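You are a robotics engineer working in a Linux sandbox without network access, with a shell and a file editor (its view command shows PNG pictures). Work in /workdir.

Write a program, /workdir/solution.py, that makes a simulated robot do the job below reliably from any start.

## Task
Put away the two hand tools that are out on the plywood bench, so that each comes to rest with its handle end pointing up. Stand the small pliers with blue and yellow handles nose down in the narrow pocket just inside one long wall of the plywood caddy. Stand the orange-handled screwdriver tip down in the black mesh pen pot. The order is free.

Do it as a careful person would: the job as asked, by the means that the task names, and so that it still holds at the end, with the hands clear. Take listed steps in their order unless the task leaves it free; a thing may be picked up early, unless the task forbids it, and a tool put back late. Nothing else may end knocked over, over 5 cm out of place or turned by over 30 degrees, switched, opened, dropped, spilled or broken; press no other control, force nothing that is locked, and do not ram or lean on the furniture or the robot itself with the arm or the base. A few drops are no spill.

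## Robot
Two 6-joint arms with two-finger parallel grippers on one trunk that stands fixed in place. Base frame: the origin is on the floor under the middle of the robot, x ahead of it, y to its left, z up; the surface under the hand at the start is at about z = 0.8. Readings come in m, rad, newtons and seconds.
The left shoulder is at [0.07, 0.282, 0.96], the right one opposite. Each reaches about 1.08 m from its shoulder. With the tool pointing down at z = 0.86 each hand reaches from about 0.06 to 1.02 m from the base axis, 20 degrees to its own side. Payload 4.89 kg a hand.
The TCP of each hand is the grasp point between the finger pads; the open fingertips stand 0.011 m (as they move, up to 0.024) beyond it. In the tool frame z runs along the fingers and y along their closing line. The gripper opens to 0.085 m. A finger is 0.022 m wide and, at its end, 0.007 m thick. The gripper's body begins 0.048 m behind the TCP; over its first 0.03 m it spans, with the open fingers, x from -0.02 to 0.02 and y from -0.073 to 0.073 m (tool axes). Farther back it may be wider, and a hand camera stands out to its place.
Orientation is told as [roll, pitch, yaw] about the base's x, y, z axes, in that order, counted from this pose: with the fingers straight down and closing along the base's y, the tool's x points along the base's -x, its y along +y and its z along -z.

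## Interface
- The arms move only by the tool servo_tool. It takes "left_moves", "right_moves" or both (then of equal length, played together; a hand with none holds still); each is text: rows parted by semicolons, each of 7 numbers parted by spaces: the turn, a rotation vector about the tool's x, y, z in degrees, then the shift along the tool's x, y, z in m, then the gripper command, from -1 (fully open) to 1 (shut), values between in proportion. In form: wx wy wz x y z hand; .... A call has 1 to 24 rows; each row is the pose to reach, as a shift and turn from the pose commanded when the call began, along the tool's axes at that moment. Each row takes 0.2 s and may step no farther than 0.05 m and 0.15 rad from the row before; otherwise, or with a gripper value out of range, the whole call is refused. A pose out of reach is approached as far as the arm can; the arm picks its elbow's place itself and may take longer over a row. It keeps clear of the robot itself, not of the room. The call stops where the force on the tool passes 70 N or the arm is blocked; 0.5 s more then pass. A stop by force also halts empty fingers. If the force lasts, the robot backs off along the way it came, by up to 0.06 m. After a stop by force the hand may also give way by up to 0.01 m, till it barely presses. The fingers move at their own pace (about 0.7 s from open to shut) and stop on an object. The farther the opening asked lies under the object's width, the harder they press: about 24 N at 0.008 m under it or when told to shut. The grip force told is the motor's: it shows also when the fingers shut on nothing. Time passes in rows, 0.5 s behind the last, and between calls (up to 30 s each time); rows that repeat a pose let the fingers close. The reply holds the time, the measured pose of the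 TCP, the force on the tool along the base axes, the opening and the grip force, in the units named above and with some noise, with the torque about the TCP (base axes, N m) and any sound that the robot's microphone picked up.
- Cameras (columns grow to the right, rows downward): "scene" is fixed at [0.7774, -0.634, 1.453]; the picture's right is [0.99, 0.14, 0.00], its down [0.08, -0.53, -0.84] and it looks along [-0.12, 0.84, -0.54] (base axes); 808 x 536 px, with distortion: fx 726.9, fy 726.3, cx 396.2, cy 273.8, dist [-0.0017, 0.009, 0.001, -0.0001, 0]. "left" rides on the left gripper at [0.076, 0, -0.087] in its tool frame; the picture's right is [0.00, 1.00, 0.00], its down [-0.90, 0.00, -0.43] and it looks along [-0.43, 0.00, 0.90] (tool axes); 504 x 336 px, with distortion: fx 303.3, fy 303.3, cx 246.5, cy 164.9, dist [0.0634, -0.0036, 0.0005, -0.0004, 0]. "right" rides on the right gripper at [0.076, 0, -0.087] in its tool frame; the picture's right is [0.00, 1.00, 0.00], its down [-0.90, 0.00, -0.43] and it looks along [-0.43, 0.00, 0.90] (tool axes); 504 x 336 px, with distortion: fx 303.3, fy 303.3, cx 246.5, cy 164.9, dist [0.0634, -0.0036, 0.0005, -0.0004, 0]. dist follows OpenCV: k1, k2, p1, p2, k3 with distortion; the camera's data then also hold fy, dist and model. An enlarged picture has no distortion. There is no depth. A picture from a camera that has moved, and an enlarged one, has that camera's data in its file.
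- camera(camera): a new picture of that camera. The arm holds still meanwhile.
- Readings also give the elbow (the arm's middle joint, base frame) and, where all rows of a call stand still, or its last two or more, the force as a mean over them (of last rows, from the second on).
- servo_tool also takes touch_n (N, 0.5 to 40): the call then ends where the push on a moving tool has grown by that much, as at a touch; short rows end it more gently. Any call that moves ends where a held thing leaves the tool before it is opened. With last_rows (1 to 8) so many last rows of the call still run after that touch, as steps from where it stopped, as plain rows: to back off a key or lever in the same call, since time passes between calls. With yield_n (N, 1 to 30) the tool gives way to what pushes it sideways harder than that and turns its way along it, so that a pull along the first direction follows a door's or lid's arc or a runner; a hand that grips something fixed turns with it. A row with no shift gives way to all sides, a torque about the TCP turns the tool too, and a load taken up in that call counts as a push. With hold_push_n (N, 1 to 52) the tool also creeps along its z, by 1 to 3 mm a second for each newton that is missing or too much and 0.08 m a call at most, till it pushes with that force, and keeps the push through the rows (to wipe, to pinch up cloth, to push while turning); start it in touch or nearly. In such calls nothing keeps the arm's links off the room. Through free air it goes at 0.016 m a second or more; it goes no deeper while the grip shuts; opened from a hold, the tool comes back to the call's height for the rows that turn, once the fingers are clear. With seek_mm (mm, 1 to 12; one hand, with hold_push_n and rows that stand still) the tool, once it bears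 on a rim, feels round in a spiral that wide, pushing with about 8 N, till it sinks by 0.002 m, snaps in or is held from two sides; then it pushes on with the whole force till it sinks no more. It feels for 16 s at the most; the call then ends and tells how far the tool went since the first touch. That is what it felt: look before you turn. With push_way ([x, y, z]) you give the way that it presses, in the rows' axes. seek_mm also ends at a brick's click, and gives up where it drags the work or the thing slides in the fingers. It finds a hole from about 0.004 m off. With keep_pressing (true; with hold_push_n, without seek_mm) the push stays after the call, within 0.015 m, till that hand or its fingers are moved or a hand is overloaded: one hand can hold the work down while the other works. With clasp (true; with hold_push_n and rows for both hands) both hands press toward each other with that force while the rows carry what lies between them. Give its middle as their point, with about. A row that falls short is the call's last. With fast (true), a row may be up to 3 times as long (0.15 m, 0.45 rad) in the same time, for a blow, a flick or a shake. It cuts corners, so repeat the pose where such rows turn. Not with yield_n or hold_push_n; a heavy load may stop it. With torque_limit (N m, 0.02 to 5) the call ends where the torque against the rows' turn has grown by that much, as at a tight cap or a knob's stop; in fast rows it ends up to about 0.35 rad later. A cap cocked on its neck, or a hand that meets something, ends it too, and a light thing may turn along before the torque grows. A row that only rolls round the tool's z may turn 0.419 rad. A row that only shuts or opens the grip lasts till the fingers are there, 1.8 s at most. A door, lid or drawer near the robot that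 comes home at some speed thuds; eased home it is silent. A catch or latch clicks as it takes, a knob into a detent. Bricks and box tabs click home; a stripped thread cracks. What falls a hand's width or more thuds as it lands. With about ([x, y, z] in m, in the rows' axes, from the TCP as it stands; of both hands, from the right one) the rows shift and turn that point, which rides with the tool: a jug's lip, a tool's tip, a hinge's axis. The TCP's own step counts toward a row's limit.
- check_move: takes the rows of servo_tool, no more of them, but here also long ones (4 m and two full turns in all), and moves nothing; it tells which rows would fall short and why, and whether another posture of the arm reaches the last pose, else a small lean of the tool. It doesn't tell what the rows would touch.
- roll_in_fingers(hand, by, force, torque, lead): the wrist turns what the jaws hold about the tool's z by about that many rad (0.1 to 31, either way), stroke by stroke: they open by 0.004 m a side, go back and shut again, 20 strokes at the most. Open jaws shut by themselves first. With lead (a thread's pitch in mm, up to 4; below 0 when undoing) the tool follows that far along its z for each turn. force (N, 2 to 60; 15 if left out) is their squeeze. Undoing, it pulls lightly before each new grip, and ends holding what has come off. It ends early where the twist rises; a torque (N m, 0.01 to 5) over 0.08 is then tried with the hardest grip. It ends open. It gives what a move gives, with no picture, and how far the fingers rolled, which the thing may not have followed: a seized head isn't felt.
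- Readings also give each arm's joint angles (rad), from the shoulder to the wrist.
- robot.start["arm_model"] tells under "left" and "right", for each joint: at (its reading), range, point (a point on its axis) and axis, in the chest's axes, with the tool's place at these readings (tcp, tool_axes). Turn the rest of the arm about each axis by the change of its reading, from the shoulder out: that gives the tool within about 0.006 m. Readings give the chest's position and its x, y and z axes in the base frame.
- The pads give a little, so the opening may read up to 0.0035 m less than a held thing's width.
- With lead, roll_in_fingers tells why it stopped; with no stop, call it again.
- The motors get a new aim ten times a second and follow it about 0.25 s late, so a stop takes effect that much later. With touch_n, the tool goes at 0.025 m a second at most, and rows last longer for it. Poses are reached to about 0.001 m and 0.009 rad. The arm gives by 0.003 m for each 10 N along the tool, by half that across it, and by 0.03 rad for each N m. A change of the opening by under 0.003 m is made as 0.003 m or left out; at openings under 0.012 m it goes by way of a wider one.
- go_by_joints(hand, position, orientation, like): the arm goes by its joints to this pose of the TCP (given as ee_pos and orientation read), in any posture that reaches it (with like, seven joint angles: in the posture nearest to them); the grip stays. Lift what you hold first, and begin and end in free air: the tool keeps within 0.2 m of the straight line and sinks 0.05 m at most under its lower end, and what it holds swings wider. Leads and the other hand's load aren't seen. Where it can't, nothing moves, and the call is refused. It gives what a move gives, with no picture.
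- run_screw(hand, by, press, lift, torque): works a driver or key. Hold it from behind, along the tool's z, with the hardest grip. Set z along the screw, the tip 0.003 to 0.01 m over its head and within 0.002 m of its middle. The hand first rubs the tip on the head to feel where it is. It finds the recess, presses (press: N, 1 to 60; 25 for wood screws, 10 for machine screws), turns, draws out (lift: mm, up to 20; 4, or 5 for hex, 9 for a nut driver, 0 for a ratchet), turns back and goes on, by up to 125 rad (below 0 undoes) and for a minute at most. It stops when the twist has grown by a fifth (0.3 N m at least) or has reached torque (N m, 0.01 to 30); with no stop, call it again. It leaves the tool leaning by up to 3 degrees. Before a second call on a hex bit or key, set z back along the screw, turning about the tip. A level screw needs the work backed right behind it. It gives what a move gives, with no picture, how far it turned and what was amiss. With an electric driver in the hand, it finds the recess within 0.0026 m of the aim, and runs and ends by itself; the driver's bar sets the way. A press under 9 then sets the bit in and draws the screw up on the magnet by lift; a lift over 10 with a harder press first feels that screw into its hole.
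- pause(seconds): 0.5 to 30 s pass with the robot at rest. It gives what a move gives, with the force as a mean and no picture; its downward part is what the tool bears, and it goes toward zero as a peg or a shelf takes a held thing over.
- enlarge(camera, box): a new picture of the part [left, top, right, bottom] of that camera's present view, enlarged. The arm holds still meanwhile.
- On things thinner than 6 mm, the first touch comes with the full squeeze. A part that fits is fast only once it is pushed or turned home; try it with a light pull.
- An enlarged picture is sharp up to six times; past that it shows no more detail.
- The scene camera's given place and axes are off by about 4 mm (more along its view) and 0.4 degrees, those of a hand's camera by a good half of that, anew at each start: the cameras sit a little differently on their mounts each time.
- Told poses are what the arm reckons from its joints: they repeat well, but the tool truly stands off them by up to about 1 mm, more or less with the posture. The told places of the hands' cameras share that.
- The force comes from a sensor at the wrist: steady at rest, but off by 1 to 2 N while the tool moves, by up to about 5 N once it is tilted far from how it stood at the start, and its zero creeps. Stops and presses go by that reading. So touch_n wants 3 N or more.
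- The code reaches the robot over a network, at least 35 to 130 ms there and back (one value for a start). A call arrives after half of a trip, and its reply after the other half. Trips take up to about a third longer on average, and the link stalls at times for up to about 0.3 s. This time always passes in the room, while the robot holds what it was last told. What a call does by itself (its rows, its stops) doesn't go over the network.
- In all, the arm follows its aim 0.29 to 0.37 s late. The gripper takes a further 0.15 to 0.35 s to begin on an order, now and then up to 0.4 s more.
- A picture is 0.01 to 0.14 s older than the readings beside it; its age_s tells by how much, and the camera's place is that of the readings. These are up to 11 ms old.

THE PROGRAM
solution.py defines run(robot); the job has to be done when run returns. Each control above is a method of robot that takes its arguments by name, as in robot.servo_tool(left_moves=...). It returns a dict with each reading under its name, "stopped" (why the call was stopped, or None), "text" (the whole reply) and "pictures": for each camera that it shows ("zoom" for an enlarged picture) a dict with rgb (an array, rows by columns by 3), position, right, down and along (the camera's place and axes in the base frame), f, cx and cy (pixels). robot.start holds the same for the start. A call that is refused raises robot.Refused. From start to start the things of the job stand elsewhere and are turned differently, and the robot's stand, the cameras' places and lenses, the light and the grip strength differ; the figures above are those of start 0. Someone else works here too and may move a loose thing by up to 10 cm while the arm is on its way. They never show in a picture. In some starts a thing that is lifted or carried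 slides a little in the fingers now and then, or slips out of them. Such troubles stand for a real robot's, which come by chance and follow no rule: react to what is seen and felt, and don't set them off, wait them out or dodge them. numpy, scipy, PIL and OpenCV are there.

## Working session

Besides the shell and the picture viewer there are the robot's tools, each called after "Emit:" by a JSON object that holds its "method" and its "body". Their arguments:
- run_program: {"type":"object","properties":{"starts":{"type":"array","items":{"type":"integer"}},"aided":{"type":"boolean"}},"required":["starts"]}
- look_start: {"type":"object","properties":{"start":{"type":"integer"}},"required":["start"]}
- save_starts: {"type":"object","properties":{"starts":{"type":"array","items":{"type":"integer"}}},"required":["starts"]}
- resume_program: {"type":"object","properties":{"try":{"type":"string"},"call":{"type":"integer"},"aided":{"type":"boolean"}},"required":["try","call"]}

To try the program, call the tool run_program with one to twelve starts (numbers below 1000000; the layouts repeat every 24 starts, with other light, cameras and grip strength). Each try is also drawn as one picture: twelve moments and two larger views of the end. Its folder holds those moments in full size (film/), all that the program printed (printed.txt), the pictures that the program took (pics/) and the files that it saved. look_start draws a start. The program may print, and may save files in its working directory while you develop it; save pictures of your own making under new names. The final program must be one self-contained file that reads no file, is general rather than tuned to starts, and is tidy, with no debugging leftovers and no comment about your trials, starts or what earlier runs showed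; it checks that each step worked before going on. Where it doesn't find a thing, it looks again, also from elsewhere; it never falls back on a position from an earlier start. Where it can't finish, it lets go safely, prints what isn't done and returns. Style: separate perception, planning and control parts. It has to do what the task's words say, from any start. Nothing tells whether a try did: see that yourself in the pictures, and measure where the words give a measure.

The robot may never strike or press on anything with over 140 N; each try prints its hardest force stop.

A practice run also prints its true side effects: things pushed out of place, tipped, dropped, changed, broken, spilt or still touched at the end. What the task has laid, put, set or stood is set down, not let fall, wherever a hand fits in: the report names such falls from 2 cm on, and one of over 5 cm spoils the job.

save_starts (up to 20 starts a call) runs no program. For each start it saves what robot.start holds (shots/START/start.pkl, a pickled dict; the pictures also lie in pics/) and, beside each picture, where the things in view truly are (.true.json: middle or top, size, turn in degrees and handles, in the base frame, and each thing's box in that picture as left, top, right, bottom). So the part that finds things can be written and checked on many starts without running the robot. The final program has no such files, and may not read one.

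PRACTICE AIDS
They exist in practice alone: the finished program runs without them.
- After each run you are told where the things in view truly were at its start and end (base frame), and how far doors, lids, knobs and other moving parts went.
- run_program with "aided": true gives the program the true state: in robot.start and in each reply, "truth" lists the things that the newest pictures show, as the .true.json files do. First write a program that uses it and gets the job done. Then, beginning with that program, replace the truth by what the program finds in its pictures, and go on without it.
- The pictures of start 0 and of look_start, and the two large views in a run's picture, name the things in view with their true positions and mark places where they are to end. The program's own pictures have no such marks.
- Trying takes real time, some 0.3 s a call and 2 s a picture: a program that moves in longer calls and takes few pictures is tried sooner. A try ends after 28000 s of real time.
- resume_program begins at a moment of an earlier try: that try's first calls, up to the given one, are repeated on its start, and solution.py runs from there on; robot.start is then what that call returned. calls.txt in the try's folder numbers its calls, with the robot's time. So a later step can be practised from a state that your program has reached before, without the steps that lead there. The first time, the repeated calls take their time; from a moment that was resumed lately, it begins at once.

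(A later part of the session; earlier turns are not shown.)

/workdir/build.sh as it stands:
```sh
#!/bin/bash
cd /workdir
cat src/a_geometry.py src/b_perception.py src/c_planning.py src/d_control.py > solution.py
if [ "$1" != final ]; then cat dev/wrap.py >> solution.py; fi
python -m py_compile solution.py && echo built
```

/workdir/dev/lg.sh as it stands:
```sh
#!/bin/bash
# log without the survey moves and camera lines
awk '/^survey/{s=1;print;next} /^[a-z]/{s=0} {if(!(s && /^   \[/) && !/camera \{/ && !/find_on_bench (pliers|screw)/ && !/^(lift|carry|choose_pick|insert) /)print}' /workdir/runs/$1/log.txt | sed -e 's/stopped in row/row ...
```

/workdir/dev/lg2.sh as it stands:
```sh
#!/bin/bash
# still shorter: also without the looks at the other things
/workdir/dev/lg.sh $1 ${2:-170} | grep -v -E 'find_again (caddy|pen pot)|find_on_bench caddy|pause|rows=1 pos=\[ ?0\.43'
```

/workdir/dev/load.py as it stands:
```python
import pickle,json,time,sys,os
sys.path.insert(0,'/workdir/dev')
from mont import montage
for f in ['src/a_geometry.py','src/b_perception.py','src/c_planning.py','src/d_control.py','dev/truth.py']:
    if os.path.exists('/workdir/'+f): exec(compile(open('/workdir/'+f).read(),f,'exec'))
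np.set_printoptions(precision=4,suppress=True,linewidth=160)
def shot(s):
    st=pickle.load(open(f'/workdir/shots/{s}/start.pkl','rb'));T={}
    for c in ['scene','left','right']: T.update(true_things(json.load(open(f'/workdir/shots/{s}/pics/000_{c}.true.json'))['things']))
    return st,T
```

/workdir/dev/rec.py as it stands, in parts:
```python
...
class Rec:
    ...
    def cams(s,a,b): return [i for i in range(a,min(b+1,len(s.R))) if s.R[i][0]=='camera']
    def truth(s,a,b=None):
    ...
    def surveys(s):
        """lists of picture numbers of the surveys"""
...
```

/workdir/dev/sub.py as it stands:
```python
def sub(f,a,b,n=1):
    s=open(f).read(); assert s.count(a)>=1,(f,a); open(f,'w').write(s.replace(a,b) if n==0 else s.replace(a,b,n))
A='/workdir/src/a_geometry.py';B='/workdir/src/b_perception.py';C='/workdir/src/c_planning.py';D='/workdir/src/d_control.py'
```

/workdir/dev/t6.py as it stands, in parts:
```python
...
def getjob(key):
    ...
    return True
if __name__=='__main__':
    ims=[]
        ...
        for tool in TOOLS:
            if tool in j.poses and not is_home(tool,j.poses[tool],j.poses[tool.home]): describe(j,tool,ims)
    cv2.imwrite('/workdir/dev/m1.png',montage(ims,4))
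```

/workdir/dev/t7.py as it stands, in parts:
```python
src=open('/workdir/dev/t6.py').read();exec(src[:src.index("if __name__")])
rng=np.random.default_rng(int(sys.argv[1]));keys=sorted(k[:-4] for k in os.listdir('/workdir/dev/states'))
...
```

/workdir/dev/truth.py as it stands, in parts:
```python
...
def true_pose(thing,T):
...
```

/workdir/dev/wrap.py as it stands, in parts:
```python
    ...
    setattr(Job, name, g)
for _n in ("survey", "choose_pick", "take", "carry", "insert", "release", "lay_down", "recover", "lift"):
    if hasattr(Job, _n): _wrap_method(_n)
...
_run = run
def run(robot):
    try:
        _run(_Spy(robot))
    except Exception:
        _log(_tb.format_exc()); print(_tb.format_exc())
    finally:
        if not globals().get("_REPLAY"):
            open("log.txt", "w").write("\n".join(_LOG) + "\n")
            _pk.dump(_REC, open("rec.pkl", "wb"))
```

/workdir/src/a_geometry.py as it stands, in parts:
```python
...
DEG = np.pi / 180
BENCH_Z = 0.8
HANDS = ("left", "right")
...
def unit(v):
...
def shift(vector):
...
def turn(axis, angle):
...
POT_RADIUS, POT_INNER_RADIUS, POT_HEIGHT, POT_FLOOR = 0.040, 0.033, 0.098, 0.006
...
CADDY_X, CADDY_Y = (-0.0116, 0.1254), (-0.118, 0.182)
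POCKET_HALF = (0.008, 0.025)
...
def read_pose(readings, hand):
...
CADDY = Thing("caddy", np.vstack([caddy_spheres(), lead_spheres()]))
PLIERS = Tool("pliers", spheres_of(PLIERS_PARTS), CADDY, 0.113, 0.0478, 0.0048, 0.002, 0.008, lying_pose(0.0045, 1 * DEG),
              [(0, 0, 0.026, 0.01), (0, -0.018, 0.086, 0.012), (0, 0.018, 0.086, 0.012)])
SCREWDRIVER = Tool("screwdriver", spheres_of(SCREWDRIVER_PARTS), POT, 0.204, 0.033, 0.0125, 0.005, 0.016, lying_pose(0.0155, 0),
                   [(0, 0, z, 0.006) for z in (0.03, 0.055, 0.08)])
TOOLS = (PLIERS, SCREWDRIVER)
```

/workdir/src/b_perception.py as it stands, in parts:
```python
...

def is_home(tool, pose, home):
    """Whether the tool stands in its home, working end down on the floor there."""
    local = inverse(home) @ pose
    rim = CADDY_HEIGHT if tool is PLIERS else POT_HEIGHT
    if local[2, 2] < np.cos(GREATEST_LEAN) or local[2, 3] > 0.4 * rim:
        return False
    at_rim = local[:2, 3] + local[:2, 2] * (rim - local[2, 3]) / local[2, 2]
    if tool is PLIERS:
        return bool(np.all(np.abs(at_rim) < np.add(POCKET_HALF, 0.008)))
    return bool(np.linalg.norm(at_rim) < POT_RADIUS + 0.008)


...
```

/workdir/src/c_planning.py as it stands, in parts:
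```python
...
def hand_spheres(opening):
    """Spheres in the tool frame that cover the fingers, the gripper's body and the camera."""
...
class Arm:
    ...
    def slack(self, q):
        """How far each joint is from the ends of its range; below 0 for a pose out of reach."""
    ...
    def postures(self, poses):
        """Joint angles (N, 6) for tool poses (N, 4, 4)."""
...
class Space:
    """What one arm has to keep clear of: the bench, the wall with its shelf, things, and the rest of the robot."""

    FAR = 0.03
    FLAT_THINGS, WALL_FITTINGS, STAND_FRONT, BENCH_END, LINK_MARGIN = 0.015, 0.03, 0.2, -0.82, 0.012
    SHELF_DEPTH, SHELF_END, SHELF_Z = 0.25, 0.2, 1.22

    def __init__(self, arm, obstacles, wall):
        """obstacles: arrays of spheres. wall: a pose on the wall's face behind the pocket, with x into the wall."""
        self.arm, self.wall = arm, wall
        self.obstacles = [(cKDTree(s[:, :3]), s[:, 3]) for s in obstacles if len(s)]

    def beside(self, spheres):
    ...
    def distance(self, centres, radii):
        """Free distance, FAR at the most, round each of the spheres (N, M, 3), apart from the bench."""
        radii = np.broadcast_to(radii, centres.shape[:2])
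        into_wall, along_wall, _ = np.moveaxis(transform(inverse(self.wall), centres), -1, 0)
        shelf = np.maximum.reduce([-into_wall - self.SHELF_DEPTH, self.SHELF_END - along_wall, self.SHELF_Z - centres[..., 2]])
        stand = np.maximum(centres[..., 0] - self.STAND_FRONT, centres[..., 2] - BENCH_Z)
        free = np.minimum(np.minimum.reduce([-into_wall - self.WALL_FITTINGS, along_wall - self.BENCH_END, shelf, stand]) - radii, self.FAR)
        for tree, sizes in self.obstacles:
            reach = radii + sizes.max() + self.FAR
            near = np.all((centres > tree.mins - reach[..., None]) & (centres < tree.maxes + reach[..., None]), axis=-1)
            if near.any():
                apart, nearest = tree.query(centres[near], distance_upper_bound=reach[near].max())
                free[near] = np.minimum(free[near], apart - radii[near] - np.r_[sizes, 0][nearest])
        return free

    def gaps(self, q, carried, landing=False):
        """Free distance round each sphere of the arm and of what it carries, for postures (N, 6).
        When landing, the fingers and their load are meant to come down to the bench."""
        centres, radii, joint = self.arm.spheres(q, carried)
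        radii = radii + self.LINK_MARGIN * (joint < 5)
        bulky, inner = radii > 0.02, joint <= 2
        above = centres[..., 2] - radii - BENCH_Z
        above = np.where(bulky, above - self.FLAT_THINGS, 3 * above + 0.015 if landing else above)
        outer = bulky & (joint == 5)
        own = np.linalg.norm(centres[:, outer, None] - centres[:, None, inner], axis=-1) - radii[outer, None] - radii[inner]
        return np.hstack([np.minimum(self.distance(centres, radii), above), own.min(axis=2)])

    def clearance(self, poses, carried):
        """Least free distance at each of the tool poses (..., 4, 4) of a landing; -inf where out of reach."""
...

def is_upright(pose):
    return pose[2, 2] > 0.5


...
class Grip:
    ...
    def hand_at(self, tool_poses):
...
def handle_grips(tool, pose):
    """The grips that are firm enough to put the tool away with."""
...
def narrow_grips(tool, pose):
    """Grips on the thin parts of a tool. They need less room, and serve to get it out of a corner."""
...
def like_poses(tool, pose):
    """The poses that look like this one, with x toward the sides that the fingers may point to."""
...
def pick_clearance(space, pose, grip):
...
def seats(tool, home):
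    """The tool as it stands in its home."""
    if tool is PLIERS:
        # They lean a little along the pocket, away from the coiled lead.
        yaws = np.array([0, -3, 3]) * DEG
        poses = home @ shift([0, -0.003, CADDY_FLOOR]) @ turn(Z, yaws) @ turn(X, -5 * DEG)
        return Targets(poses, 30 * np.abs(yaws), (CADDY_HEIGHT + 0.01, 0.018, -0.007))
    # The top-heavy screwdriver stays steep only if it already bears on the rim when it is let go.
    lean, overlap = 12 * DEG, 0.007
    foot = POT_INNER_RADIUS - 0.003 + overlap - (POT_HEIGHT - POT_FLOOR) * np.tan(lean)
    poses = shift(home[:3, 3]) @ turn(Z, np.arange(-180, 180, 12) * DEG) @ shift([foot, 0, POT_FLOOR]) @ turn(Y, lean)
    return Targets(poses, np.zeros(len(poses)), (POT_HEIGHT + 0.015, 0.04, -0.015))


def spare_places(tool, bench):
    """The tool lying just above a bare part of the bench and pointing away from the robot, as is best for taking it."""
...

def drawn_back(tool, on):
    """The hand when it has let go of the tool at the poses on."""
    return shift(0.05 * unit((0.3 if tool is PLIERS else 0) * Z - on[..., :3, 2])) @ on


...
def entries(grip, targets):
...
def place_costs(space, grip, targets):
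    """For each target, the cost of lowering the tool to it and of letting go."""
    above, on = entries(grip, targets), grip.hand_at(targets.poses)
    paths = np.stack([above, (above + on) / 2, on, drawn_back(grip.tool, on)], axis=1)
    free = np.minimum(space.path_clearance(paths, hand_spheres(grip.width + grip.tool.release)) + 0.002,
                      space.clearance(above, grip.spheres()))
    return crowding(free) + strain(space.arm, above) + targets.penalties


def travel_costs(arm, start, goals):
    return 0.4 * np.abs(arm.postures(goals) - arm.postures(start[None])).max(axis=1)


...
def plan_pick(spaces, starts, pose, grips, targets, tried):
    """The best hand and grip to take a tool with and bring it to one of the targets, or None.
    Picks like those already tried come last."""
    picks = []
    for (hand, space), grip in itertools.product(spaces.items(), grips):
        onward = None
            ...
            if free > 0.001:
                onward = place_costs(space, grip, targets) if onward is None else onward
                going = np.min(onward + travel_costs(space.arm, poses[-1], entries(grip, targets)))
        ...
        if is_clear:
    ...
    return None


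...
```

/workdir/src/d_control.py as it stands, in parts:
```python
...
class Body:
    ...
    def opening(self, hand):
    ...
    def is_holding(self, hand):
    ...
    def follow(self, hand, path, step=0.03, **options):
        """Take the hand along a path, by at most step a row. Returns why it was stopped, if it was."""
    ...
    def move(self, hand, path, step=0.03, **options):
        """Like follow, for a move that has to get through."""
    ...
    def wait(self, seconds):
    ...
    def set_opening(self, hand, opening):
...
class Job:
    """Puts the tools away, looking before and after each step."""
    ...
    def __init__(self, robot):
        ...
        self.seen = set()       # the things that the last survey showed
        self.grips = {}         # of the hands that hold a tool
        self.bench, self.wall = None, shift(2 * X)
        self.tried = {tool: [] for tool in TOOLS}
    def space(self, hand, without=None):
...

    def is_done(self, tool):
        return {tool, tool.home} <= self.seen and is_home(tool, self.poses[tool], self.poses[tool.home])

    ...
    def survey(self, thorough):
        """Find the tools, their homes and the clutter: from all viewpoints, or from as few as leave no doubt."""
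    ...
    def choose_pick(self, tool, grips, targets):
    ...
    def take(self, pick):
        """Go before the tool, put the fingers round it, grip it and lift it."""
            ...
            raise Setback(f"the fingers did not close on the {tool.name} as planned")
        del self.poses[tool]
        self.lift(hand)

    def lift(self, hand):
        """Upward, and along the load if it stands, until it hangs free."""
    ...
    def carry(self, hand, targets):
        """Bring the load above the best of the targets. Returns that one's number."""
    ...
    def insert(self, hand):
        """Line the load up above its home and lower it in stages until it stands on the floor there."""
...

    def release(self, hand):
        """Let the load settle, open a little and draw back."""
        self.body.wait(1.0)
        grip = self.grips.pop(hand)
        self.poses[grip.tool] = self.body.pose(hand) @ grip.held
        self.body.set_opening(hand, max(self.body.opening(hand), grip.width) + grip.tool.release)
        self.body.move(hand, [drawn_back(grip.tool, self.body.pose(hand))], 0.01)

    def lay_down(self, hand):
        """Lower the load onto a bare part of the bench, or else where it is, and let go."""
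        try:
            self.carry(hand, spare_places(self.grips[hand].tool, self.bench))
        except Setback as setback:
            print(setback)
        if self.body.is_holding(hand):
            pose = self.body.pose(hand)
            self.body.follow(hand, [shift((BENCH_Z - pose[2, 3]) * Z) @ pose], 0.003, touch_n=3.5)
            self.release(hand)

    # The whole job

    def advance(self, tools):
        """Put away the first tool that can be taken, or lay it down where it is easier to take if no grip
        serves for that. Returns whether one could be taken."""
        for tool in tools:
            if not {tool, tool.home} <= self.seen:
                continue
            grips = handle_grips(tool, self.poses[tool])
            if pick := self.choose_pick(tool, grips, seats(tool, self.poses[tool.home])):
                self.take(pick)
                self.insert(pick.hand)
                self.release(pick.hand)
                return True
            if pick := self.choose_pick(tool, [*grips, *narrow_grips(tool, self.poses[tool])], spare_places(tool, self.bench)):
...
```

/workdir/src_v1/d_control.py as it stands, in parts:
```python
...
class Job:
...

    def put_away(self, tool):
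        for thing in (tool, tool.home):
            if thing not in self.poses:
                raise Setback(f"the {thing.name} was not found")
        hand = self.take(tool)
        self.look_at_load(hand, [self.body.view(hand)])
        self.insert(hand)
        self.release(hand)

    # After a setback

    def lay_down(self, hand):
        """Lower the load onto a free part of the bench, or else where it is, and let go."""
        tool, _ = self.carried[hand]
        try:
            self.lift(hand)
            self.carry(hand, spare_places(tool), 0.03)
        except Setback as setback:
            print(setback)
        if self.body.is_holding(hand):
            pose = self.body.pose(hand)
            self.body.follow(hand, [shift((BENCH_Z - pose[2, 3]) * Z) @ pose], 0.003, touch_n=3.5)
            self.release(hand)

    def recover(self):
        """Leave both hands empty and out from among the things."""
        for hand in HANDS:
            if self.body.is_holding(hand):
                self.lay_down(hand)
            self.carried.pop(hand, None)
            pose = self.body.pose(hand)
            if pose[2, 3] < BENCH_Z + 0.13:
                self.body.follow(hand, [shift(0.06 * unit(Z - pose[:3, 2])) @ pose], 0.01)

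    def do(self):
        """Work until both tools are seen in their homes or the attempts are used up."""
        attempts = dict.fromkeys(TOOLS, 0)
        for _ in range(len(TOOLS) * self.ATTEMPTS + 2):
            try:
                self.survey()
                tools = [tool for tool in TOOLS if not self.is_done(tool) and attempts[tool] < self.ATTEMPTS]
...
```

View /workdir/runs/018_start70/film.png

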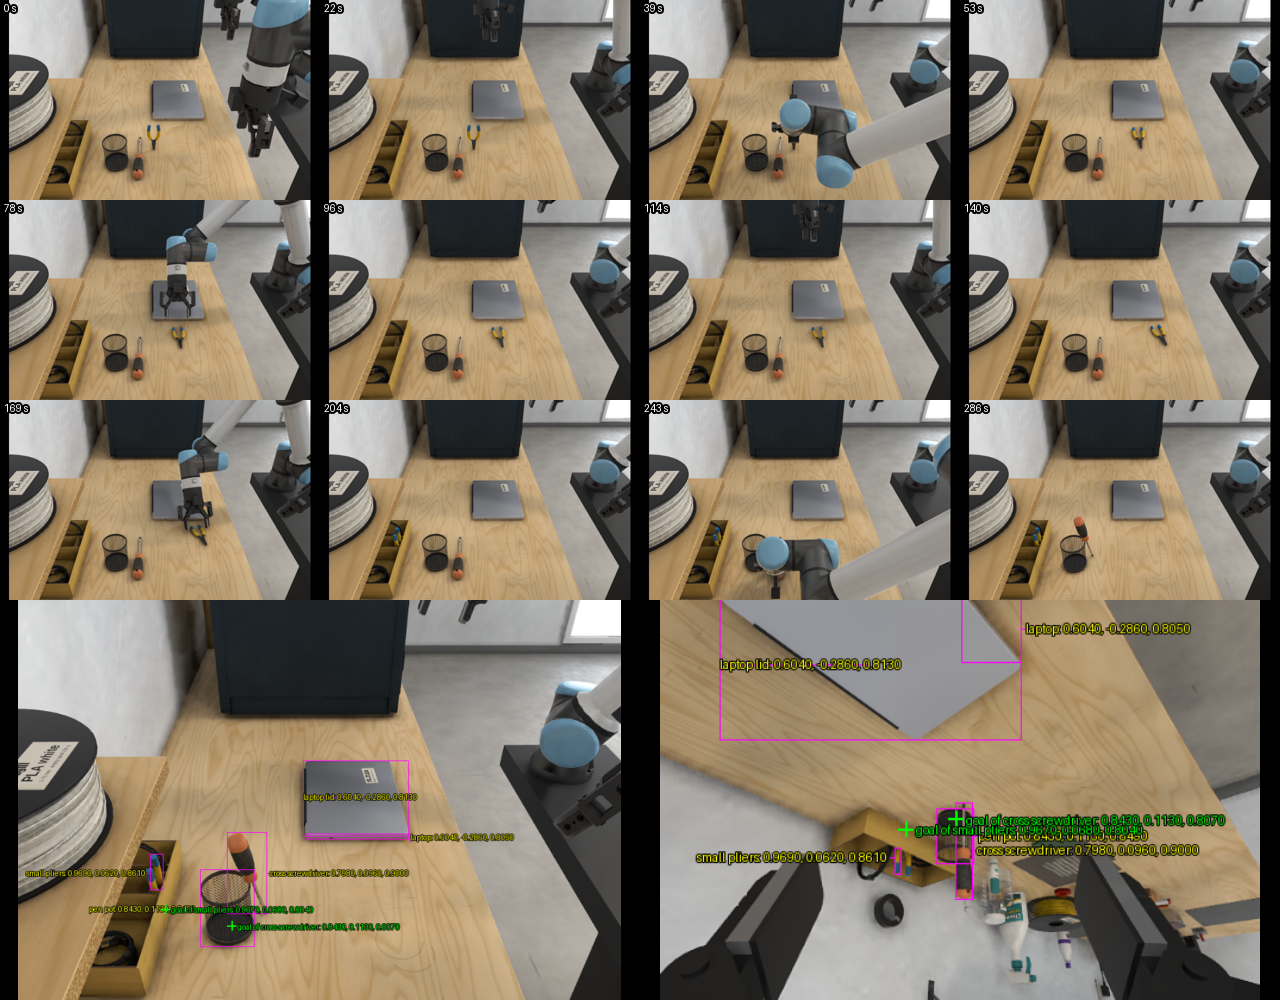

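```bash
cd /workdir && cat > dev/tmp.py <<'E'
exec(open('/workdir/dev/rec.py').read())
import glob,re
def tr(T):
    t=T['cross screwdriver'];c=np.array(t['centre']);a=unit(np.array(t['handles'][0])-c);return c-0.102*a,a
r=Rec('018_start63')
for i in r.cams(85,112):
    T=r.truth(i)
    if 'cross screwdriver' in T and 'pen pot' in T and r.R[i][1]['camera']=='scene':
        tip,a=tr(T);p=np.array(T['pen pot']['centre']);rim=tip+a*(0.898-tip[2])/a[2]
        print(i,'pot',p,'tip',tip.round(4),a.round(3),'rim r',np.linalg.norm((rim-p)[:2]).round(4))
os.system("grep -E 'pen pot|find_in_hand screw' runs/018_start63/log.txt | tail -18 | head -14 | cut -c1-110")
print()
for d in sorted(glob.glob('runs/018_start*')+glob.glob('runs/014_start*')):
    r=Rec(os.path.basename(d));T=r.truth(0,len(r.R)-1);L=open(d+'/log.txt').read()
    num=lambda s:np.array([float(x) for x in s.split()])
    m=re.findall(r'find_tool screwdriver: sup=(\S+) ext=\S+ \[(.*?)\] z\[(.*?)\]',L);pm=re.findall(r'find_on_bench pen pot: sup=\S+ ext=\S+ \[(.*?)\]',L)
    if not m: continue
    ft,fa,fp=num(m[-1][1]),num(m[-1][2]),num(pm[-1]);tip,a=tr(T);p=np.array(T['pen pot']['centre'])
    f=lambda tip,a,p:(np.linalg.norm((tip-p)[:2])*1000,np.linalg.norm((tip+a*(0.898-tip[2])/a[2]-p)[:2])*1000,np.degrees(np.arccos(a[2])))
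    print(d[-11:],m[-1][0],'true tip/rim/lean %.0f %.0f %.0f'%f(tip,a,p),'| fit %.0f %.0f %.0f'%f(ft,fa,fp))
E
python dev/tmp.py
```

```text
  find_again pen pot: sup=0.40 ext=0.61 [ 0.8289 -0.0078  0.8   ] z[-0.  0.  1.] y[-0.151  0.989 -0.   ] (0.0s
  find_again pen pot: None (0.1s)
  find_on_bench pen pot: None (0.2s)
  find_in_hand screwdriver: sup=0.88 ext=0.27 [0.8218 0.2347 0.8357] z[-0.184 -0.977  0.108] y[ 0.983 -0.183  
  find_in_hand screwdriver: sup=0.61 ext=1.00 [ 0.8399 -0.0103  0.9218] z[ 0.24  -0.137  0.961] y[ 0.63   0.77
  find_again pen pot: sup=0.58 ext=1.12 [ 0.8268 -0.0113  0.8   ] z[-0.  0.  1.] y[-0.217  0.976 -0.   ] (0.1s
  find_in_hand screwdriver: sup=0.61 ext=0.95 [ 0.8366 -0.0176  0.8484] z[ 0.237 -0.092  0.967] y[ 0.39   0.92
  find_again pen pot: sup=0.56 ext=1.01 [ 0.8268 -0.0113  0.8   ] z[-0.  0.  1.] y[-0.287  0.958 -0.   ] (0.1s
  find_in_hand screwdriver: sup=0.63 ext=0.93 [ 0.8407 -0.0176  0.8465] z[ 0.201 -0.09   0.975] y[ 0.41   0.91
  find_again pen pot: sup=0.55 ext=0.96 [ 0.83   -0.0136  0.8   ] z[-0.  0.  1.] y[-0.38   0.925 -0.   ] (0.1s
  find_in_hand screwdriver: sup=0.61 ext=0.98 [ 0.8477 -0.0205  0.8453] z[ 0.18  -0.079  0.981] y[0.253 0.967 
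  find_again pen pot: sup=0.53 ext=0.97 [ 0.8348 -0.015   0.8   ] z[-0.  0.  1.] y[-0.427  0.904 -0.   ] (0.1s
  find_in_hand screwdriver: sup=0.65 ext=0.92 [ 0.8527 -0.0236  0.8461] z[ 0.171 -0.083  0.982] y[ 0.487  0.87
  find_again pen pot: sup=0.53 ext=0.97 [ 0.8387 -0.017   0.8   ] z[-0.  0.  1.] y[-0.526  0.851 -0.   ] (0.1s
89 pot [ 0.829 -0.01   0.849] tip [ 0.8383 -0.0087  0.9242] [ 0.281 -0.141  0.949] rim r 0.0054
93 pot [ 0.829 -0.01   0.849] tip [ 0.8416 -0.0188  0.848 ] [ 0.229 -0.071  0.971] rim r 0.0274
97 pot [ 0.833 -0.012  0.849] tip [ 0.8488 -0.0187  0.8459] [ 0.178 -0.071  0.981] rim r 0.0274
101 pot [ 0.838 -0.014  0.849] tip [ 0.8531 -0.0208  0.8448] [ 0.175 -0.07   0.982] rim r 0.0268
105 pot [ 0.842 -0.015  0.849] tip [ 0.8544 -0.0239  0.8462] [ 0.192 -0.07   0.979] rim r 0.0258
109 pot [ 0.844 -0.017  0.849] tip [ 0.8563 -0.0238  0.8456] [ 0.213 -0.071  0.975] rim r 0.026

014_start26 0.60 true tip/rim/lean 6 29 14 | fit 19 36 10
014_start30 0.57 true tip/rim/lean 6 29 14 | fit 11 33 13
014_start32 0.51 true tip/rim/lean 399 inf 90 | fit 794 533 64
014_start34 0.60 true tip/rim/lean 6 29 15 | fit 16 35 11
014_start36 0.61 true tip/rim/lean 11 31 14 | fit 7 30 14
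014_start37 0.62 true tip/rim/lean 5 29 15 | fit 16 36 11
014_start38 0.61 true tip/rim/lean 5 28 14 | fit 20 36 11
014_start40 0.63 true tip/rim/lean 3 29 16 | fit 13 34 12
014_start41 0.65 true tip/rim/lean 3 29 16 | fit 14 33 11
014_start42 0.59 true tip/rim/lean 16 32 12 | fit 13 34 12
014_start44 0.59 true tip/rim/lean 5 29 15 | fit 19 36 12
014_start47 0.67 true tip/rim/lean 8 30 14 | fit 14 33 12
018_start59 0.71 true tip/rim/lean 6 30 15 | fit 16 34 12
018_start60 0.62 true tip/rim/lean 5 29 15 | fit 11 33 14
018_start61 0.62 true tip/rim/lean 26 37 7 | fit 22 36 9
018_start62 0.58 true tip/rim/lean 7 29 16 | fit 14 34 12
018_start63 0.65 true tip/rim/lean 11 30 12 | fit 31 38 5
018_start64 0.67 true tip/rim/lean 7 29 15 | fit 14 33 12
018_start65 0.67 true tip/rim/lean 6 29 15 | fit 14 33 11
018_start66 0.65 true tip/rim/lean 3 28 16 | fit 16 36 11
018_start67 0.57 true tip/rim/lean 14 32 16 | fit 4 28 19
018_start68 0.56 true tip/rim/lean 22 36 9 | fit 14 30 13
018_start69 0.65 true tip/rim/lean 3 28 15 | fit 15 35 12
018_start70 0.60 true tip/rim/lean 78 49 18 | fit 69 43 15/workdir/dev/tmp.py:19: RuntimeWarning: divide by zero encountered in divide
  f=lambda tip,a,p:(np.linalg.norm((tip-p)[:2])*1000,np.linalg.norm((tip+a*(0.898-tip[2])/a[2]-p)[:2])*1000,np.degrees(np.arccos(a[2])))
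/workdir/dev/tmp.py:19: RuntimeWarning: invalid value encountered in divide
  f=lambda tip,a,p:(np.linalg.norm((tip-p)[:2])*1000,np.linalg.norm((tip+a*(0.898-tip[2])/a[2]-p)[:2])*1000,np.degrees(np.arccos(a[2])))
```

```bash
cd /workdir && python - <<'E'
exec(open('/workdir/dev/rec.py').read())
r=Rec('018_start66');print([s[0] for s in r.surveys()])
E
python dev/t5.py 018_start66:2 >/dev/null; cat > dev/tmp.py <<'E'
src=open('/workdir/dev/t6.py').read();exec(src[:src.index("if __name__")])
j=getjob('018_start66_2');tool=PLIERS;print(j.poses[tool][:3,3],j.poses[CADDY][:3,3]);tg=seats(tool,j.poses[CADDY])
for hand in HANDS:
  sp=j.space(hand,tool)
  for g in handle_grips(tool,j.poses[tool])[:18:2]:
    on=g.hand_at(tg.poses[0]);ab=entries(g,tg)[0];P=np.array([ab,on,drawn_back(tool,on)]);q=sp.arm.postures(P)
    print(hand,round(np.degrees(np.arccos(-g.held[2,2]))),'cost',place_costs(sp,g,tg).round(1),'elbow slack',sp.arm.slack(q)[:,2].round(2),'min slack',sp.arm.slack(q).min(axis=0).round(2),'free',sp.clearance(P,hand_spheres(0.056)).round(3),'pick',round(pick_clearance(sp,like_poses(tool,j.poses[tool])[0],g),3))
E
python dev/tmp.py
```

```text
[5, 33, 62, 95, 127, 162, 185, 224]
[0.8006 0.0931 0.8045] [1.017  0.0701 0.8   ]Traceback (most recent call last):
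  File "/workdir/dev/tmp.py", line 7, in <module>
    print(hand,round(np.degrees(np.arccos(-g.held[2,2]))),'cost',place_costs(sp,g,tg).round(1),'elbow slack',sp.arm.slack(q)[:,2].round(2),'min slack',sp.arm.slack(q).min(axis=0).round(2),'free',sp.clearance(P,hand_spheres(0.056)).round(3),'pick',round(pick_clearance(sp,like_poses(tool,j.poses[tool])[0],g),3))
                                                                                                                                                                                                                                                       ~~~~~^^^^^^^^^^^^^^^^^^^^^^^^^^^^^^^^^^^^^^^^^^^^^^^^^^^^^^^^^^
TypeError: type numpy.ndarray doesn't define __round__ method
```

```bash
cd /workdir && sed -i 's/round(pick_clearance(sp,like_poses(tool,j.poses\[tool\])\[0\],g),3)/np.round(pick_clearance(sp,like_poses(tool,j.poses[tool])[0],g),3)/' dev/tmp.py && python dev/tmp.py; grep ' pick ' runs/018_start66/log.txt | cut -c1-120
```

```text
[0.8006 0.0931 0.8045] [1.017  0.0701 0.8   ]
left 43 cost [1.7 3.3 3.2] elbow slack [0.61 0.66 0.8 ] min slack [2.7  0.79 0.61 2.08 0.97 0.13] free [0.03  0.004 0.03 ] pick -inf
left 48 cost [1.7 3.3 3.2] elbow slack [0.68 0.72 0.87] min slack [2.7  0.79 0.68 1.92 0.94 0.13] free [0.03  0.004 0.03 ] pick -inf
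left 53 cost [1.7 3.3 3.3] elbow slack [0.73 0.75 0.92] min slack [2.69 0.78 0.73 1.78 0.91 0.12] free [0.03  0.004 0.03 ] pick -inf
left 58 cost [1.7 3.3 3.3] elbow slack [0.76 0.77 0.95] min slack [2.68 0.75 0.76 1.64 0.89 0.11] free [0.03  0.004 0.03 ] pick -inf
left 63 cost [1.8 3.3 3.4] elbow slack [0.78 0.77 0.97] min slack [2.68 0.72 0.77 1.51 0.87 0.1 ] free [0.03  0.004 0.03 ] pick -inf
left 68 cost [2.4 4.  4. ] elbow slack [0.78 0.76 0.97] min slack [2.67 0.69 0.76 1.38 0.84 0.08] free [0.03  0.001 0.025] pick 0.016
left 73 cost [inf inf inf] elbow slack [0.76 0.73 0.95] min slack [2.66 0.64 0.73 1.27 0.82 0.06] free [ 0.03  -0.022  0.003] pick 0.016
left 78 cost [inf inf inf] elbow slack [0.73 0.68 0.92] min slack [2.66 0.59 0.68 1.16 0.8  0.04] free [ 0.03  -0.044 -0.023] pick 0.017
left 83 cost [inf inf inf] elbow slack [0.67 0.6  0.87] min slack [2.65 0.52 0.6  1.06 0.79 0.02] free [ 0.006 -0.067 -0.05 ] pick 0.021
right 43 cost [inf inf inf] elbow slack [-0.1 -0.1 -0.1] min slack [ 2.5   0.43 -0.1   2.56  0.7   0.18] free [-inf -inf -inf] pick -inf
right 48 cost [inf inf inf] elbow slack [-0.1  -0.1   0.15] min slack [ 2.49  0.4  -0.1   2.37  0.67  0.15] free [-inf -inf 0.03] pick -inf
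right 53 cost [inf inf inf] elbow slack [-0.1 -0.1  0.3] min slack [ 2.48  0.38 -0.1   2.17  0.65  0.12] free [-inf -inf 0.03] pick -inf
right 58 cost [inf inf inf] elbow slack [-0.1  -0.1   0.38] min slack [ 2.48  0.35 -0.1   2.01  0.62  0.08] free [-inf -inf 0.01] pick -inf
right 63 cost [inf inf inf] elbow slack [-0.1  -0.1   0.42] min slack [ 2.47  0.32 -0.1   1.86  0.6   0.05] free [  -inf   -inf -0.014] pick -inf
right 68 cost [inf inf inf] elbow slack [-0.1  -0.1   0.43] min slack [ 2.47  0.29 -0.1   1.72  0.59  0.01] free [  -inf   -inf -0.037] pick -inf
right 73 cost [inf inf inf] elbow slack [-0.1 -0.1  0.4] min slack [ 2.47  0.26 -0.1   1.6   0.58 -0.04] free [-inf -inf -inf] pick -inf
right 78 cost [inf inf inf] elbow slack [-0.1  -0.1   0.35] min slack [ 2.46  0.23 -0.1   1.5   0.57 -0.08] free [-inf -inf -inf] pick -inf
right 83 cost [inf inf inf] elbow slack [-0.1  -0.1   0.25] min slack [ 2.46  0.21 -0.1   1.42  0.57 -0.08] free [-inf -inf -inf] pick -inf
  pick left cost=4.25 pen=0.00 open=0.073 w=0.048 grip=[-0.0084 -0.      0.1033] z[ 0.669 -0.    -0.743] y[ 0. -1. -0.] 
  no pick (0.4s)
  pick left cost=2.28 pen=1.25 open=0.073 w=0.048 grip=[-0.0173 -0.      0.0851] z[ 0.999 -0.     0.052] y[ 0. -1.  0.] 
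  pick left cost=3.63 pen=0.00 open=0.073 w=0.048 grip=[-0.0193 -0.      0.0888] z[ 0.927 -0.    -0.375] y[ 0. -1.  0.] 
  pick left cost=3.19 pen=0.00 open=0.073 w=0.048 grip=[-0.0193 -0.      0.0888] z[ 0.927 -0.    -0.375] y[ 0. -1.  0.] 
  pick left cost=4.58 pen=0.50 open=0.073 w=0.048 grip=[-0.0193 -0.      0.0904] z[ 0.848 -0.    -0.53 ] y[ 0. -1.  0.] 
  pick right cost=1.36 pen=0.30 open=0.058 w=0.033 grip=[-0.0131 -0.      0.1611] z[ 0.906 -0.    -0.423] y[ 0. -1.  0.]
  pick left cost=1.59 pen=0.30 open=0.058 w=0.033 grip=[-0.0131 -0.      0.1611] z[ 0.906 -0.    -0.423] y[ 0. -1.  0.] 
```

```bash
cd /workdir && cat > dev/tmp.py <<'E'
exec(open('/workdir/dev/sub.py').read())
sub(A,'0.0125, 0.005, 0.016','0.0125, 0.007, 0.016')
sub(C,'(POT_HEIGHT + 0.015, 0.04, -0.015)','(POT_HEIGHT + 0.015, 0.06, -0.015)')
sub(B,'''    at_rim = local[:2, 3] + local[:2, 2] * (rim - local[2, 3]) / local[2, 2]
    if tool is PLIERS:
        return bool(np.all(np.abs(at_rim) < np.add(POCKET_HALF, 0.008)))
    return bool(np.linalg.norm(at_rim) < POT_RADIUS + 0.008)''','''    at_floor, at_rim = local[:2, 3], local[:2, 3] + local[:2, 2] * (rim - local[2, 3]) / local[2, 2]
    if tool is PLIERS:
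        return bool(np.all(np.abs(at_rim) < np.add(POCKET_HALF, 0.008)))
    return bool(np.linalg.norm([at_floor, at_rim], axis=1).max() < POT_RADIUS + 0.006)''')
sub(C,'''        shelf = np.maximum.reduce([-into_wall - self.SHELF_DEPTH, self.SHELF_END - along_wall, self.SHELF_Z - centres[..., 2]])
''','''        outside = np.array([-into_wall - self.SHELF_DEPTH, self.SHELF_END - along_wall, self.SHELF_Z - centres[..., 2]])
        shelf = np.linalg.norm(np.maximum(outside, 0), axis=0) + np.minimum(outside.max(axis=0), 0)
''')
sub(C,'''def is_upright(pose):''','''def plan_stretch(space, pose, steps, least):
    """The hand's pose as far along one of some straight steps as the arm and the gripper's body keep the least gap."""
    paths, hand = shift(np.array(steps)[:, None] * np.linspace(0, 1, 21)[:, None]) @ pose, hand_spheres(0)
    free = space.clearance(paths, hand[hand[:, 3] > space.BULKY])
    reach = np.cumprod(free >= min(free[0, 0] - 0.001, least), axis=1).sum(axis=1)
    return paths[reach.argmax(), reach.max() - 1]


def is_upright(pose):''')
sub(C,'    FAR = 0.03\n','    FAR, BULKY = 0.03, 0.02\n')
sub(C,'bulky, inner = radii > 0.02, joint <= 2','bulky, inner = radii > self.BULKY, joint <= 2')
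sub(C,'''def drawn_back(tool, on):
    """The hand when it has let go of the tool at the poses on."""
    return shift(0.05 * unit((0.3 if tool is PLIERS else 0) * Z - on[..., :3, 2])) @ on
''','''def way_back(tool, on):
    """The step of a hand that has let go of the tool at the poses on."""
    return 0.05 * unit((0.3 if tool is PLIERS else 0) * Z - on[..., :3, 2])
''')
sub(C,'on, drawn_back(grip.tool, on)], axis=1)','on, shift(way_back(grip.tool, on)) @ on], axis=1)')
sub(C,'''def travel_costs(''','''def prudent_place_costs(space, grip, targets):
    """The same with a penalty where the tool could not be placed if it sat a little askew in the fingers."""
    costs = place_costs(space, grip, targets)
    if np.isfinite(costs).any():
        for angle in (-3 * DEG, 3 * DEG):
            costs += 3 * np.isinf(place_costs(space, replace(grip, held=turn(Y, angle) @ grip.held), targets))
    return costs


def travel_costs(''')
sub(C,'onward = place_costs(space, grip, targets) if','onward = prudent_place_costs(space, grip, targets) if')
s=open(D).read()
a=s.index('    def release(self, hand):');b=s.index('def run(robot)')
s=s[:a]+'''    def release(self, hand):
        """Let the load settle, open a little and draw back."""
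        self.body.wait(1.0)
        grip, pose = self.grips.pop(hand), self.body.pose(hand)
        back = plan_stretch(self.space(hand), pose, [way_back(grip.tool, pose)], -0.012)
        self.poses[grip.tool] = pose @ grip.held
        self.body.set_opening(hand, max(self.body.opening(hand), grip.width) + grip.tool.release)
        self.body.move(hand, [back], 0.01)

    def carry_aside(self, hand):
        self.carry(hand, spare_places(self.grips[hand].tool, self.bench))

    def lower(self, hand):
        """Straight down until the load or the fingers touch."""
        pose = self.body.pose(hand)
        self.body.follow(hand, [plan_stretch(self.space(hand), pose, [(BENCH_Z - pose[2, 3]) * Z], -0.012)], 0.003, touch_n=3.5)

    # The whole job

    def advance(self, tools):
        """Put away the first tool that can be taken, or lay it down where it is easier to take if no grip
        serves for that. Returns whether one could be taken."""
        for tool in tools:
            if not {tool, tool.home} <= self.seen:
                continue
            grips = handle_grips(tool, self.poses[tool])
            if pick := self.choose_pick(tool, grips, seats(tool, self.poses[tool.home])):
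                for step in (self.insert, self.release):
                    step(pick.hand)
                return True
        return False

'''+s[b:]
open(D,'w').write(s)
s=open(D).read()
a=s.index('    def advance(self, tools):');b=s.index('def run(robot)')
s=s[:a]+'''    def put_away(self, tool):
        """Returns whether there was a grip for that."""
        pick = self.choose_pick(tool, handle_grips(tool, self.poses[tool]), seats(tool, self.poses[tool.home]))
        if pick:
            self.take(pick)
            self.insert(pick.hand)
            self.set_in.add(tool)
            self.release(pick.hand)
        return bool(pick)

    def lay_ready(self, tool):
        """Lay the tool down where it is easier to take. Returns whether there was a grip for that."""
        grips = [*handle_grips(tool, self.poses[tool]), *narrow_grips(tool, self.poses[tool])]
        pick = self.choose_pick(tool, grips, spare_places(tool, self.bench))
        if pick:
            self.take(pick)
            self.carry_aside(pick.hand)
            self.lower(pick.hand)
            self.release(pick.hand)
        return bool(pick)

    def advance(self, tools):
        """Make one step with the first tool that can be taken. Returns whether there was one."""
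        return any(self.put_away(tool) or not self.is_home(tool) and self.lay_ready(tool)
                   for tool in tools if {tool, tool.home} <= self.seen)

    def recover(self, hand):
        """Set down what the hand holds, and draw it out from among the things."""
        for step in (self.lift, self.carry_aside, self.lower, self.release):
            if hand in self.grips:
                self.body.wait(1.0)
            if self.body.is_holding(hand):
                with contextlib.suppress(Setback):
                    step(hand)
        self.grips.pop(hand, None)
        pose = self.body.pose(hand)
        if pose[2, 3] < BENCH_Z + 0.13:
            steps = 0.05 * unit([Z - pose[:3, 2], -pose[:3, 2], Z])
            with contextlib.suppress(Setback):
                self.body.move(hand, [plan_stretch(self.space(hand), pose, steps, 0.005)], 0.01)

    def do(self):
        """Work until both tools have been set in and are seen there, or until nothing more can be done."""
        idle_rounds = 0
        for rounds_left in reversed(range(self.ROUNDS)):
            try:
                self.survey(thorough=idle_rounds > 0)
                tools = [tool for tool in TOOLS if not (tool in self.set_in and self.is_home(tool)) and len(self.tried[tool]) < self.ATTEMPTS]
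                if not tools or not rounds_left or idle_rounds == 2:
                    return
                idle_rounds += not self.advance(tools)
            except Setback as setback:
                print(setback)
                for hand in HANDS:
                    self.recover(hand)


def run(robot):
    job = Job(robot)
    job.do()
    for tool in TOOLS:
        print(f"{'Done' if job.is_home(tool) else 'NOT done'}: the {tool.name} in the {tool.home.name}.")
'''
open(D,'w').write(s)
sub(D,'def is_done(self, tool):\n        return {tool, tool.home} <= self.seen and is_home(','def is_home(self, tool):\n        return {tool, tool.home} <= self.seen and stands_in_home(')
sub(B,'def is_home(tool, pose, home):','def stands_in_home(tool, pose, home):')
sub(D,'''        self.grips = {}         # of the hands that hold a tool
''','''        self.set_in = set()     # the tools that were last let go on the floor of their home
        self.grips = {}         # of the hands that hold a tool
''')
sub(D,'''        del self.poses[tool]
''','''        del self.poses[tool]
        self.seen.discard(tool)
        self.set_in.discard(tool)
''')
sub('/workdir/dev/wrap.py','"release", "lay_down"','"release", "lower"')
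sub('/workdir/dev/t6.py','drawn_back(tool,on)','shift(way_back(tool,on))@on')
sub('/workdir/dev/t6.py','is_home(tool','stands_in_home(tool')
E
python dev/tmp.py && ./build.sh && python dev/t5.py 018_start70:-1 018_start59:1 && python dev/t6.py 018_start66_2 018_start70_-1 018_start59_1 014_start42_0 014_start44_0; python - <<'E'
exec(open('/workdir/dev/rec.py').read())
r=Rec('018_start70');print([s[0] for s in r.surveys()],len(r.R))
r=Rec('018_start59');T=r.truth(0,9);cad=true_pose(CADDY,T);wall=cad@shift(CADDY_X[1]*X);arm=r.arms['left'];sp=Space(arm,[],wall)
pose=read_pose(r.R[49][2],'left');print(plan_stretch(sp,pose,0.05 * unit([Z - pose[:3, 2], -pose[:3, 2], Z]),0.005)[:3,3]-pose[:3,3])
E
```

```text
built
018_start70:-1 4
018_start59:1 4
018_start66_2
   pliers direct left  sl  68 roll -0 top 1 z 0.089 op 0.073 c 6.6 free 24 (0s) gap 13 zmax 0.97 back True
   screwd direct right sl  65 roll -0 top 1 z 0.161 op 0.058 c 1.4 free 29 (3s) gap 27 zmax 1.03 back True
018_start70_-1
   screwd direct left  sl  65 roll -0 top 1 z 0.160 op 0.058 c 0.8 free 30 (8s) gap 11 zmax 1.04 back True
018_start59_1
   screwd direct left  sl  85 roll 0 top 0 z 0.141 op 0.058 c 3.8 free 18 (1s) gap 26 zmax 1.05 back True
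014_start42_0
   pliers direct left  sl  42 roll -0 top 1 z 0.103 op 0.073 c 4.2 free 30 (1s) gap 13 zmax 0.97 back True
   screwd direct right sl  65 roll -0 top 1 z 0.161 op 0.058 c 1.4 free 29 (3s) gap 27 zmax 1.04 back True
014_start44_0
   pliers direct left  sl  42 roll -0 top 1 z 0.103 op 0.073 c 2.7 free 30 (1s) gap 13 zmax 1.01 back True
   screwd spare  left  sl  90 roll 0 top 0 z 0.080 op 0.018 c 6.3 free 28 (8s) gap 28 zmax 0.86 back True
[5, 29, 54, 74, 111, 141] 152
[ 0.0005 -0.0002  0.0125]
```

```bash
cd /workdir && cat > dev/tmp.py <<'E'
exec(open('/workdir/dev/sub.py').read())
sub(D,'''            if hand in self.grips:
                self.body.wait(1.0)
            if self.body.is_holding(hand):
                with contextlib.suppress(Setback):
                    step(hand)
''','''            self.body.wait(1.0)
            if not self.body.is_holding(hand):
                break
            with contextlib.suppress(Setback):
                step(hand)
''')
E
python dev/tmp.py && ./build.sh
```

```text
built
```

Emit:
{"method": "resume_program", "body": {"try": "018_start70", "call": 151, "aided": true}}

```text
start 70: the program ran to its end; ended at 463 s after 81 calls; force stops 0; side effects: none; picture: runs/019_start70/film.png
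truly, at the start (base frame, m): small pliers middle [0.7, 0.043, 0.856], turned -178.0 degrees; front pocket of the caddy top [0.967, 0.068, 0.804], turned -90.0 degrees; cross screwdriver middle [0.762, 0.082, 0.815], turned -90.0 degrees; pen pot middle [0.838, 0.107, 0.849], turned -97.0 degrees; sponge middle [0.71, 0.33, 0.816]; laptop lid middle [0.604, -0.286, 0.813], turned to -0.0 degrees (shut 0.0, open 125.0); pliers handle middle [0.722, 0.044, 0.872], turned to 0.0 degrees (shut 0.0, open 28.0); laptop middle [0.604, -0.286, 0.805], turned -90.0 degrees
truly, at the end (base frame, m): small pliers middle [0.969, 0.062, 0.861], turned -90.0 degrees; front pocket of the caddy top [0.967, 0.068, 0.804], turned -90.0 degrees; cross screwdriver middle [0.882, 0.12, 0.905], turned -172.0 degrees; pen pot middle [0.852, 0.115, 0.849], turned -102.0 degrees; laptop lid middle [0.604, -0.286, 0.813], turned to -0.0 degrees (shut 0.0, open 125.0); laptop middle [0.604, -0.286, 0.805], turned -90.0 degrees
truly, parts that move: laptop lid turns from 0 (shut) to 125 (open) degrees: -0 at the start, -0 to -0 on the way, -0 at the end; pliers handle turns from 0 (shut) to 28 (open) degrees: 0 at the start, 0 to 0.2 on the way, 0 at the end
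Done: the pliers in the caddy.
Done: the screwdriver in the pen pot.
```

```bash
cd /workdir && dev/lg2.sh 019_start70 140 | grep -v -E 'find_on_bench' | cut -c1-140 | head -64
```

```text
survey []
 find_tool screwdriver: sup=0.63 ext=2.17 [0.7855 0.0739 0.7978] z[0.194 0.187 0.963] y[ 0.027 -0.982 0.185] (2.0s)
 find_tool pliers: sup=0.75 ext=0.95 [0.9729 0.0714 0.8 ] z[0. 0. 1.] y[-0.001 -1. 0. ] (1.2s)
 find_tool screwdriver: sup=0.60 ext=2.26 [0.785 0.0741 0.7979] z[0.197 0.185 0.963] y[ 0.01 -0.982 0.187] (2.4s)
 find_tool pliers: sup=0.73 ext=0.94 [0.9733 0.0714 0.8 ] z[0. 0. 1.] y[ 0.004 -1. 0. ] (1.5s)
 no pick
 pick left cost=0.78 pen=0.30 open=0.058 w=0.033 grip=[-0.0101 -0. 0.1597] z[ 0.906 -0. -0.423] y[ 0. -1. 0.] (8.2s)
take [] screwdriver
 [15] t=330.7 left rows=22 pos=[0.7646 0.0959 0.9883] open=0.0585 F=[3.2, 0.2, 2.9] 
 find_again pliers: sup=0.55 ext=1.17 [0.9737 0.0725 0.8 ] z[0. 0. 1.] y[-0.012 -1. 0. ]
 find_again screwdriver: sup=0.69 ext=0.46 [0.7788 0.0787 0.8015] z[0.193 0.183 0.964] y[-0.208 0.968 -0.142]
 [19] t=332.9 left rows=4 pos=[0.7564 0.1019 0.9909] open=0.0585 F=[2.8, -0.6, 2.5] 
 [20] t=336.8 left rows=16 pos=[0.7996 0.1066 0.9583] open=0.0585 F=[2.3, -0.2, 2.9] 
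 find_again pliers: sup=0.51 ext=1.18 [0.973 0.0722 0.8 ] z[0. 0. 1.] y[-0.02 -1. 0. ]
 find_again screwdriver: sup=0.79 ext=0.41 [0.7794 0.0771 0.802 ] z[0.188 0.19 0.964] y[-0.171 0.972 -0.159]
 [24] t=339.5 left rows=1 pos=[0.7996 0.1065 0.9585] open=0.0318 F=[1.8, -0.2, 2.8] 
 [25] t=341.4 left rows=6 pos=[0.8026 0.1086 0.9875] open=0.0318 F=[2.6, -1.1, 2.0] 
 find_in_hand screwdriver: sup=0.76 ext=0.41 [0.7829 0.0747 0.832 ] z[0.184 0.233 0.955] y[-0.169 0.964 -0.203]
 route clear=True gap=0.012 q0=[ 0.33 0.64 1.59 3.1 1.91 -2.68] q1=[ 0.32 0.72 1.18 2.73 2.05 -2.81]
 [27] t=343.9 left rows=8 pos=[0.8856 0.1196 1.0774] open=0.0318 F=[3.1, 0.2, 1.9] 
 carried to 16
 find_in_hand screwdriver: sup=0.59 ext=1.20 [0.8676 0.1189 0.9188] z[0.188 0.03 0.982] y[-0.144 0.99 -0.002]
 [31] t=348.8 left rows=14 pos=[0.8844 0.1195 1.0243] open=0.0318 F=[3.1, -0.2, 2.4] 
 find_in_hand screwdriver: sup=0.63 ext=1.18 [0.8644 0.1154 0.8664] z[0.195 0.053 0.979] y[-0.127 0.991 -0.028] (1.0s)
 [35] t=355.7 left rows=24 pos=[0.8865 0.1175 0.9995] open=0.0318 F=[3.8, -0.3, 2.5] 
 [36] t=361.2 left rows=24 pos=[0.8872 0.1176 0.9665] open=0.0318 F=[2.3, -0.5, 2.6] 
 [37] t=362.8 left rows=14 pos=[0.8871 0.1173 0.9638] open=0.0318 F=[4.6, 0.0, 3.7] stop=row 5: TOUCH
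release ['left']
 [39] t=365.6 left rows=1 pos=[0.8871 0.1173 0.9638] open=0.0492 F=[4.0, 0.1, 3.2] 
 [40] t=367.9 left rows=8 pos=[0.8516 0.0999 0.9945] open=0.0492 F=[3.3, 0.1, 3.6] 
survey []
 find_tool screwdriver: sup=0.57 ext=2.42 [0.8661 0.1159 0.8028] z[0.23 0.028 0.973] y[-0.062 0.998 -0.014] (1.8s)
 find_tool pliers: sup=0.70 ext=0.70 [0.9729 0.0709 0.8 ] z[0. 0. 1.] y[ 0.001 1. -0. ] (1.4s)
 find_tool screwdriver: sup=0.58 ext=2.41 [0.8659 0.1154 0.803 ] z[0.231 0.031 0.973] y[-0.019 0.999 -0.027] (2.3s)
 find_tool pliers: sup=0.71 ext=0.70 [0.9732 0.0712 0.8 ] z[0. 0. 1.] y[-0.002 1. -0. ] (1.9s)
 no pick
survey []
 find_tool screwdriver: sup=0.58 ext=2.43 [0.8638 0.1136 0.8031] z[0.245 0.042 0.969] y[-0.028 -0.998 0.05 ] (2.1s)
 find_tool pliers: sup=0.72 ext=0.70 [0.973 0.071 0.8 ] z[0. 0. 1.] y[-0.005 1. -0. ] (1.7s)
 find_tool screwdriver: sup=0.57 ext=2.43 [0.8637 0.1132 0.8034] z[0.243 0.045 0.969] y[-0.103 -0.992 0.072] (2.2s)
 find_tool pliers: sup=0.71 ext=0.68 [0.9738 0.0713 0.8 ] z[0. 0. 1.] y[-0.009 1. -0. ] (1.9s)
 no pick
survey []
 find_tool screwdriver: sup=0.56 ext=2.39 [0.8639 0.1145 0.8037] z[0.239 0.039 0.97 ] y[-0.367 -0.922 0.127] (1.9s)
 find_tool pliers: sup=0.72 ext=0.69 [0.973 0.0709 0.8 ] z[0. 0. 1.] y[-0.002 1. -0. ] (1.4s)
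 find_tool screwdriver: sup=0.56 ext=2.38 [0.8637 0.1134 0.8036] z[0.241 0.045 0.969] y[-0.421 -0.895 0.146] (2.4s)
 find_tool pliers: sup=0.73 ext=0.69 [0.9733 0.0708 0.8 ] z[0. 0. 1.] y[-0.01 1. -0. ] (1.4s)
```

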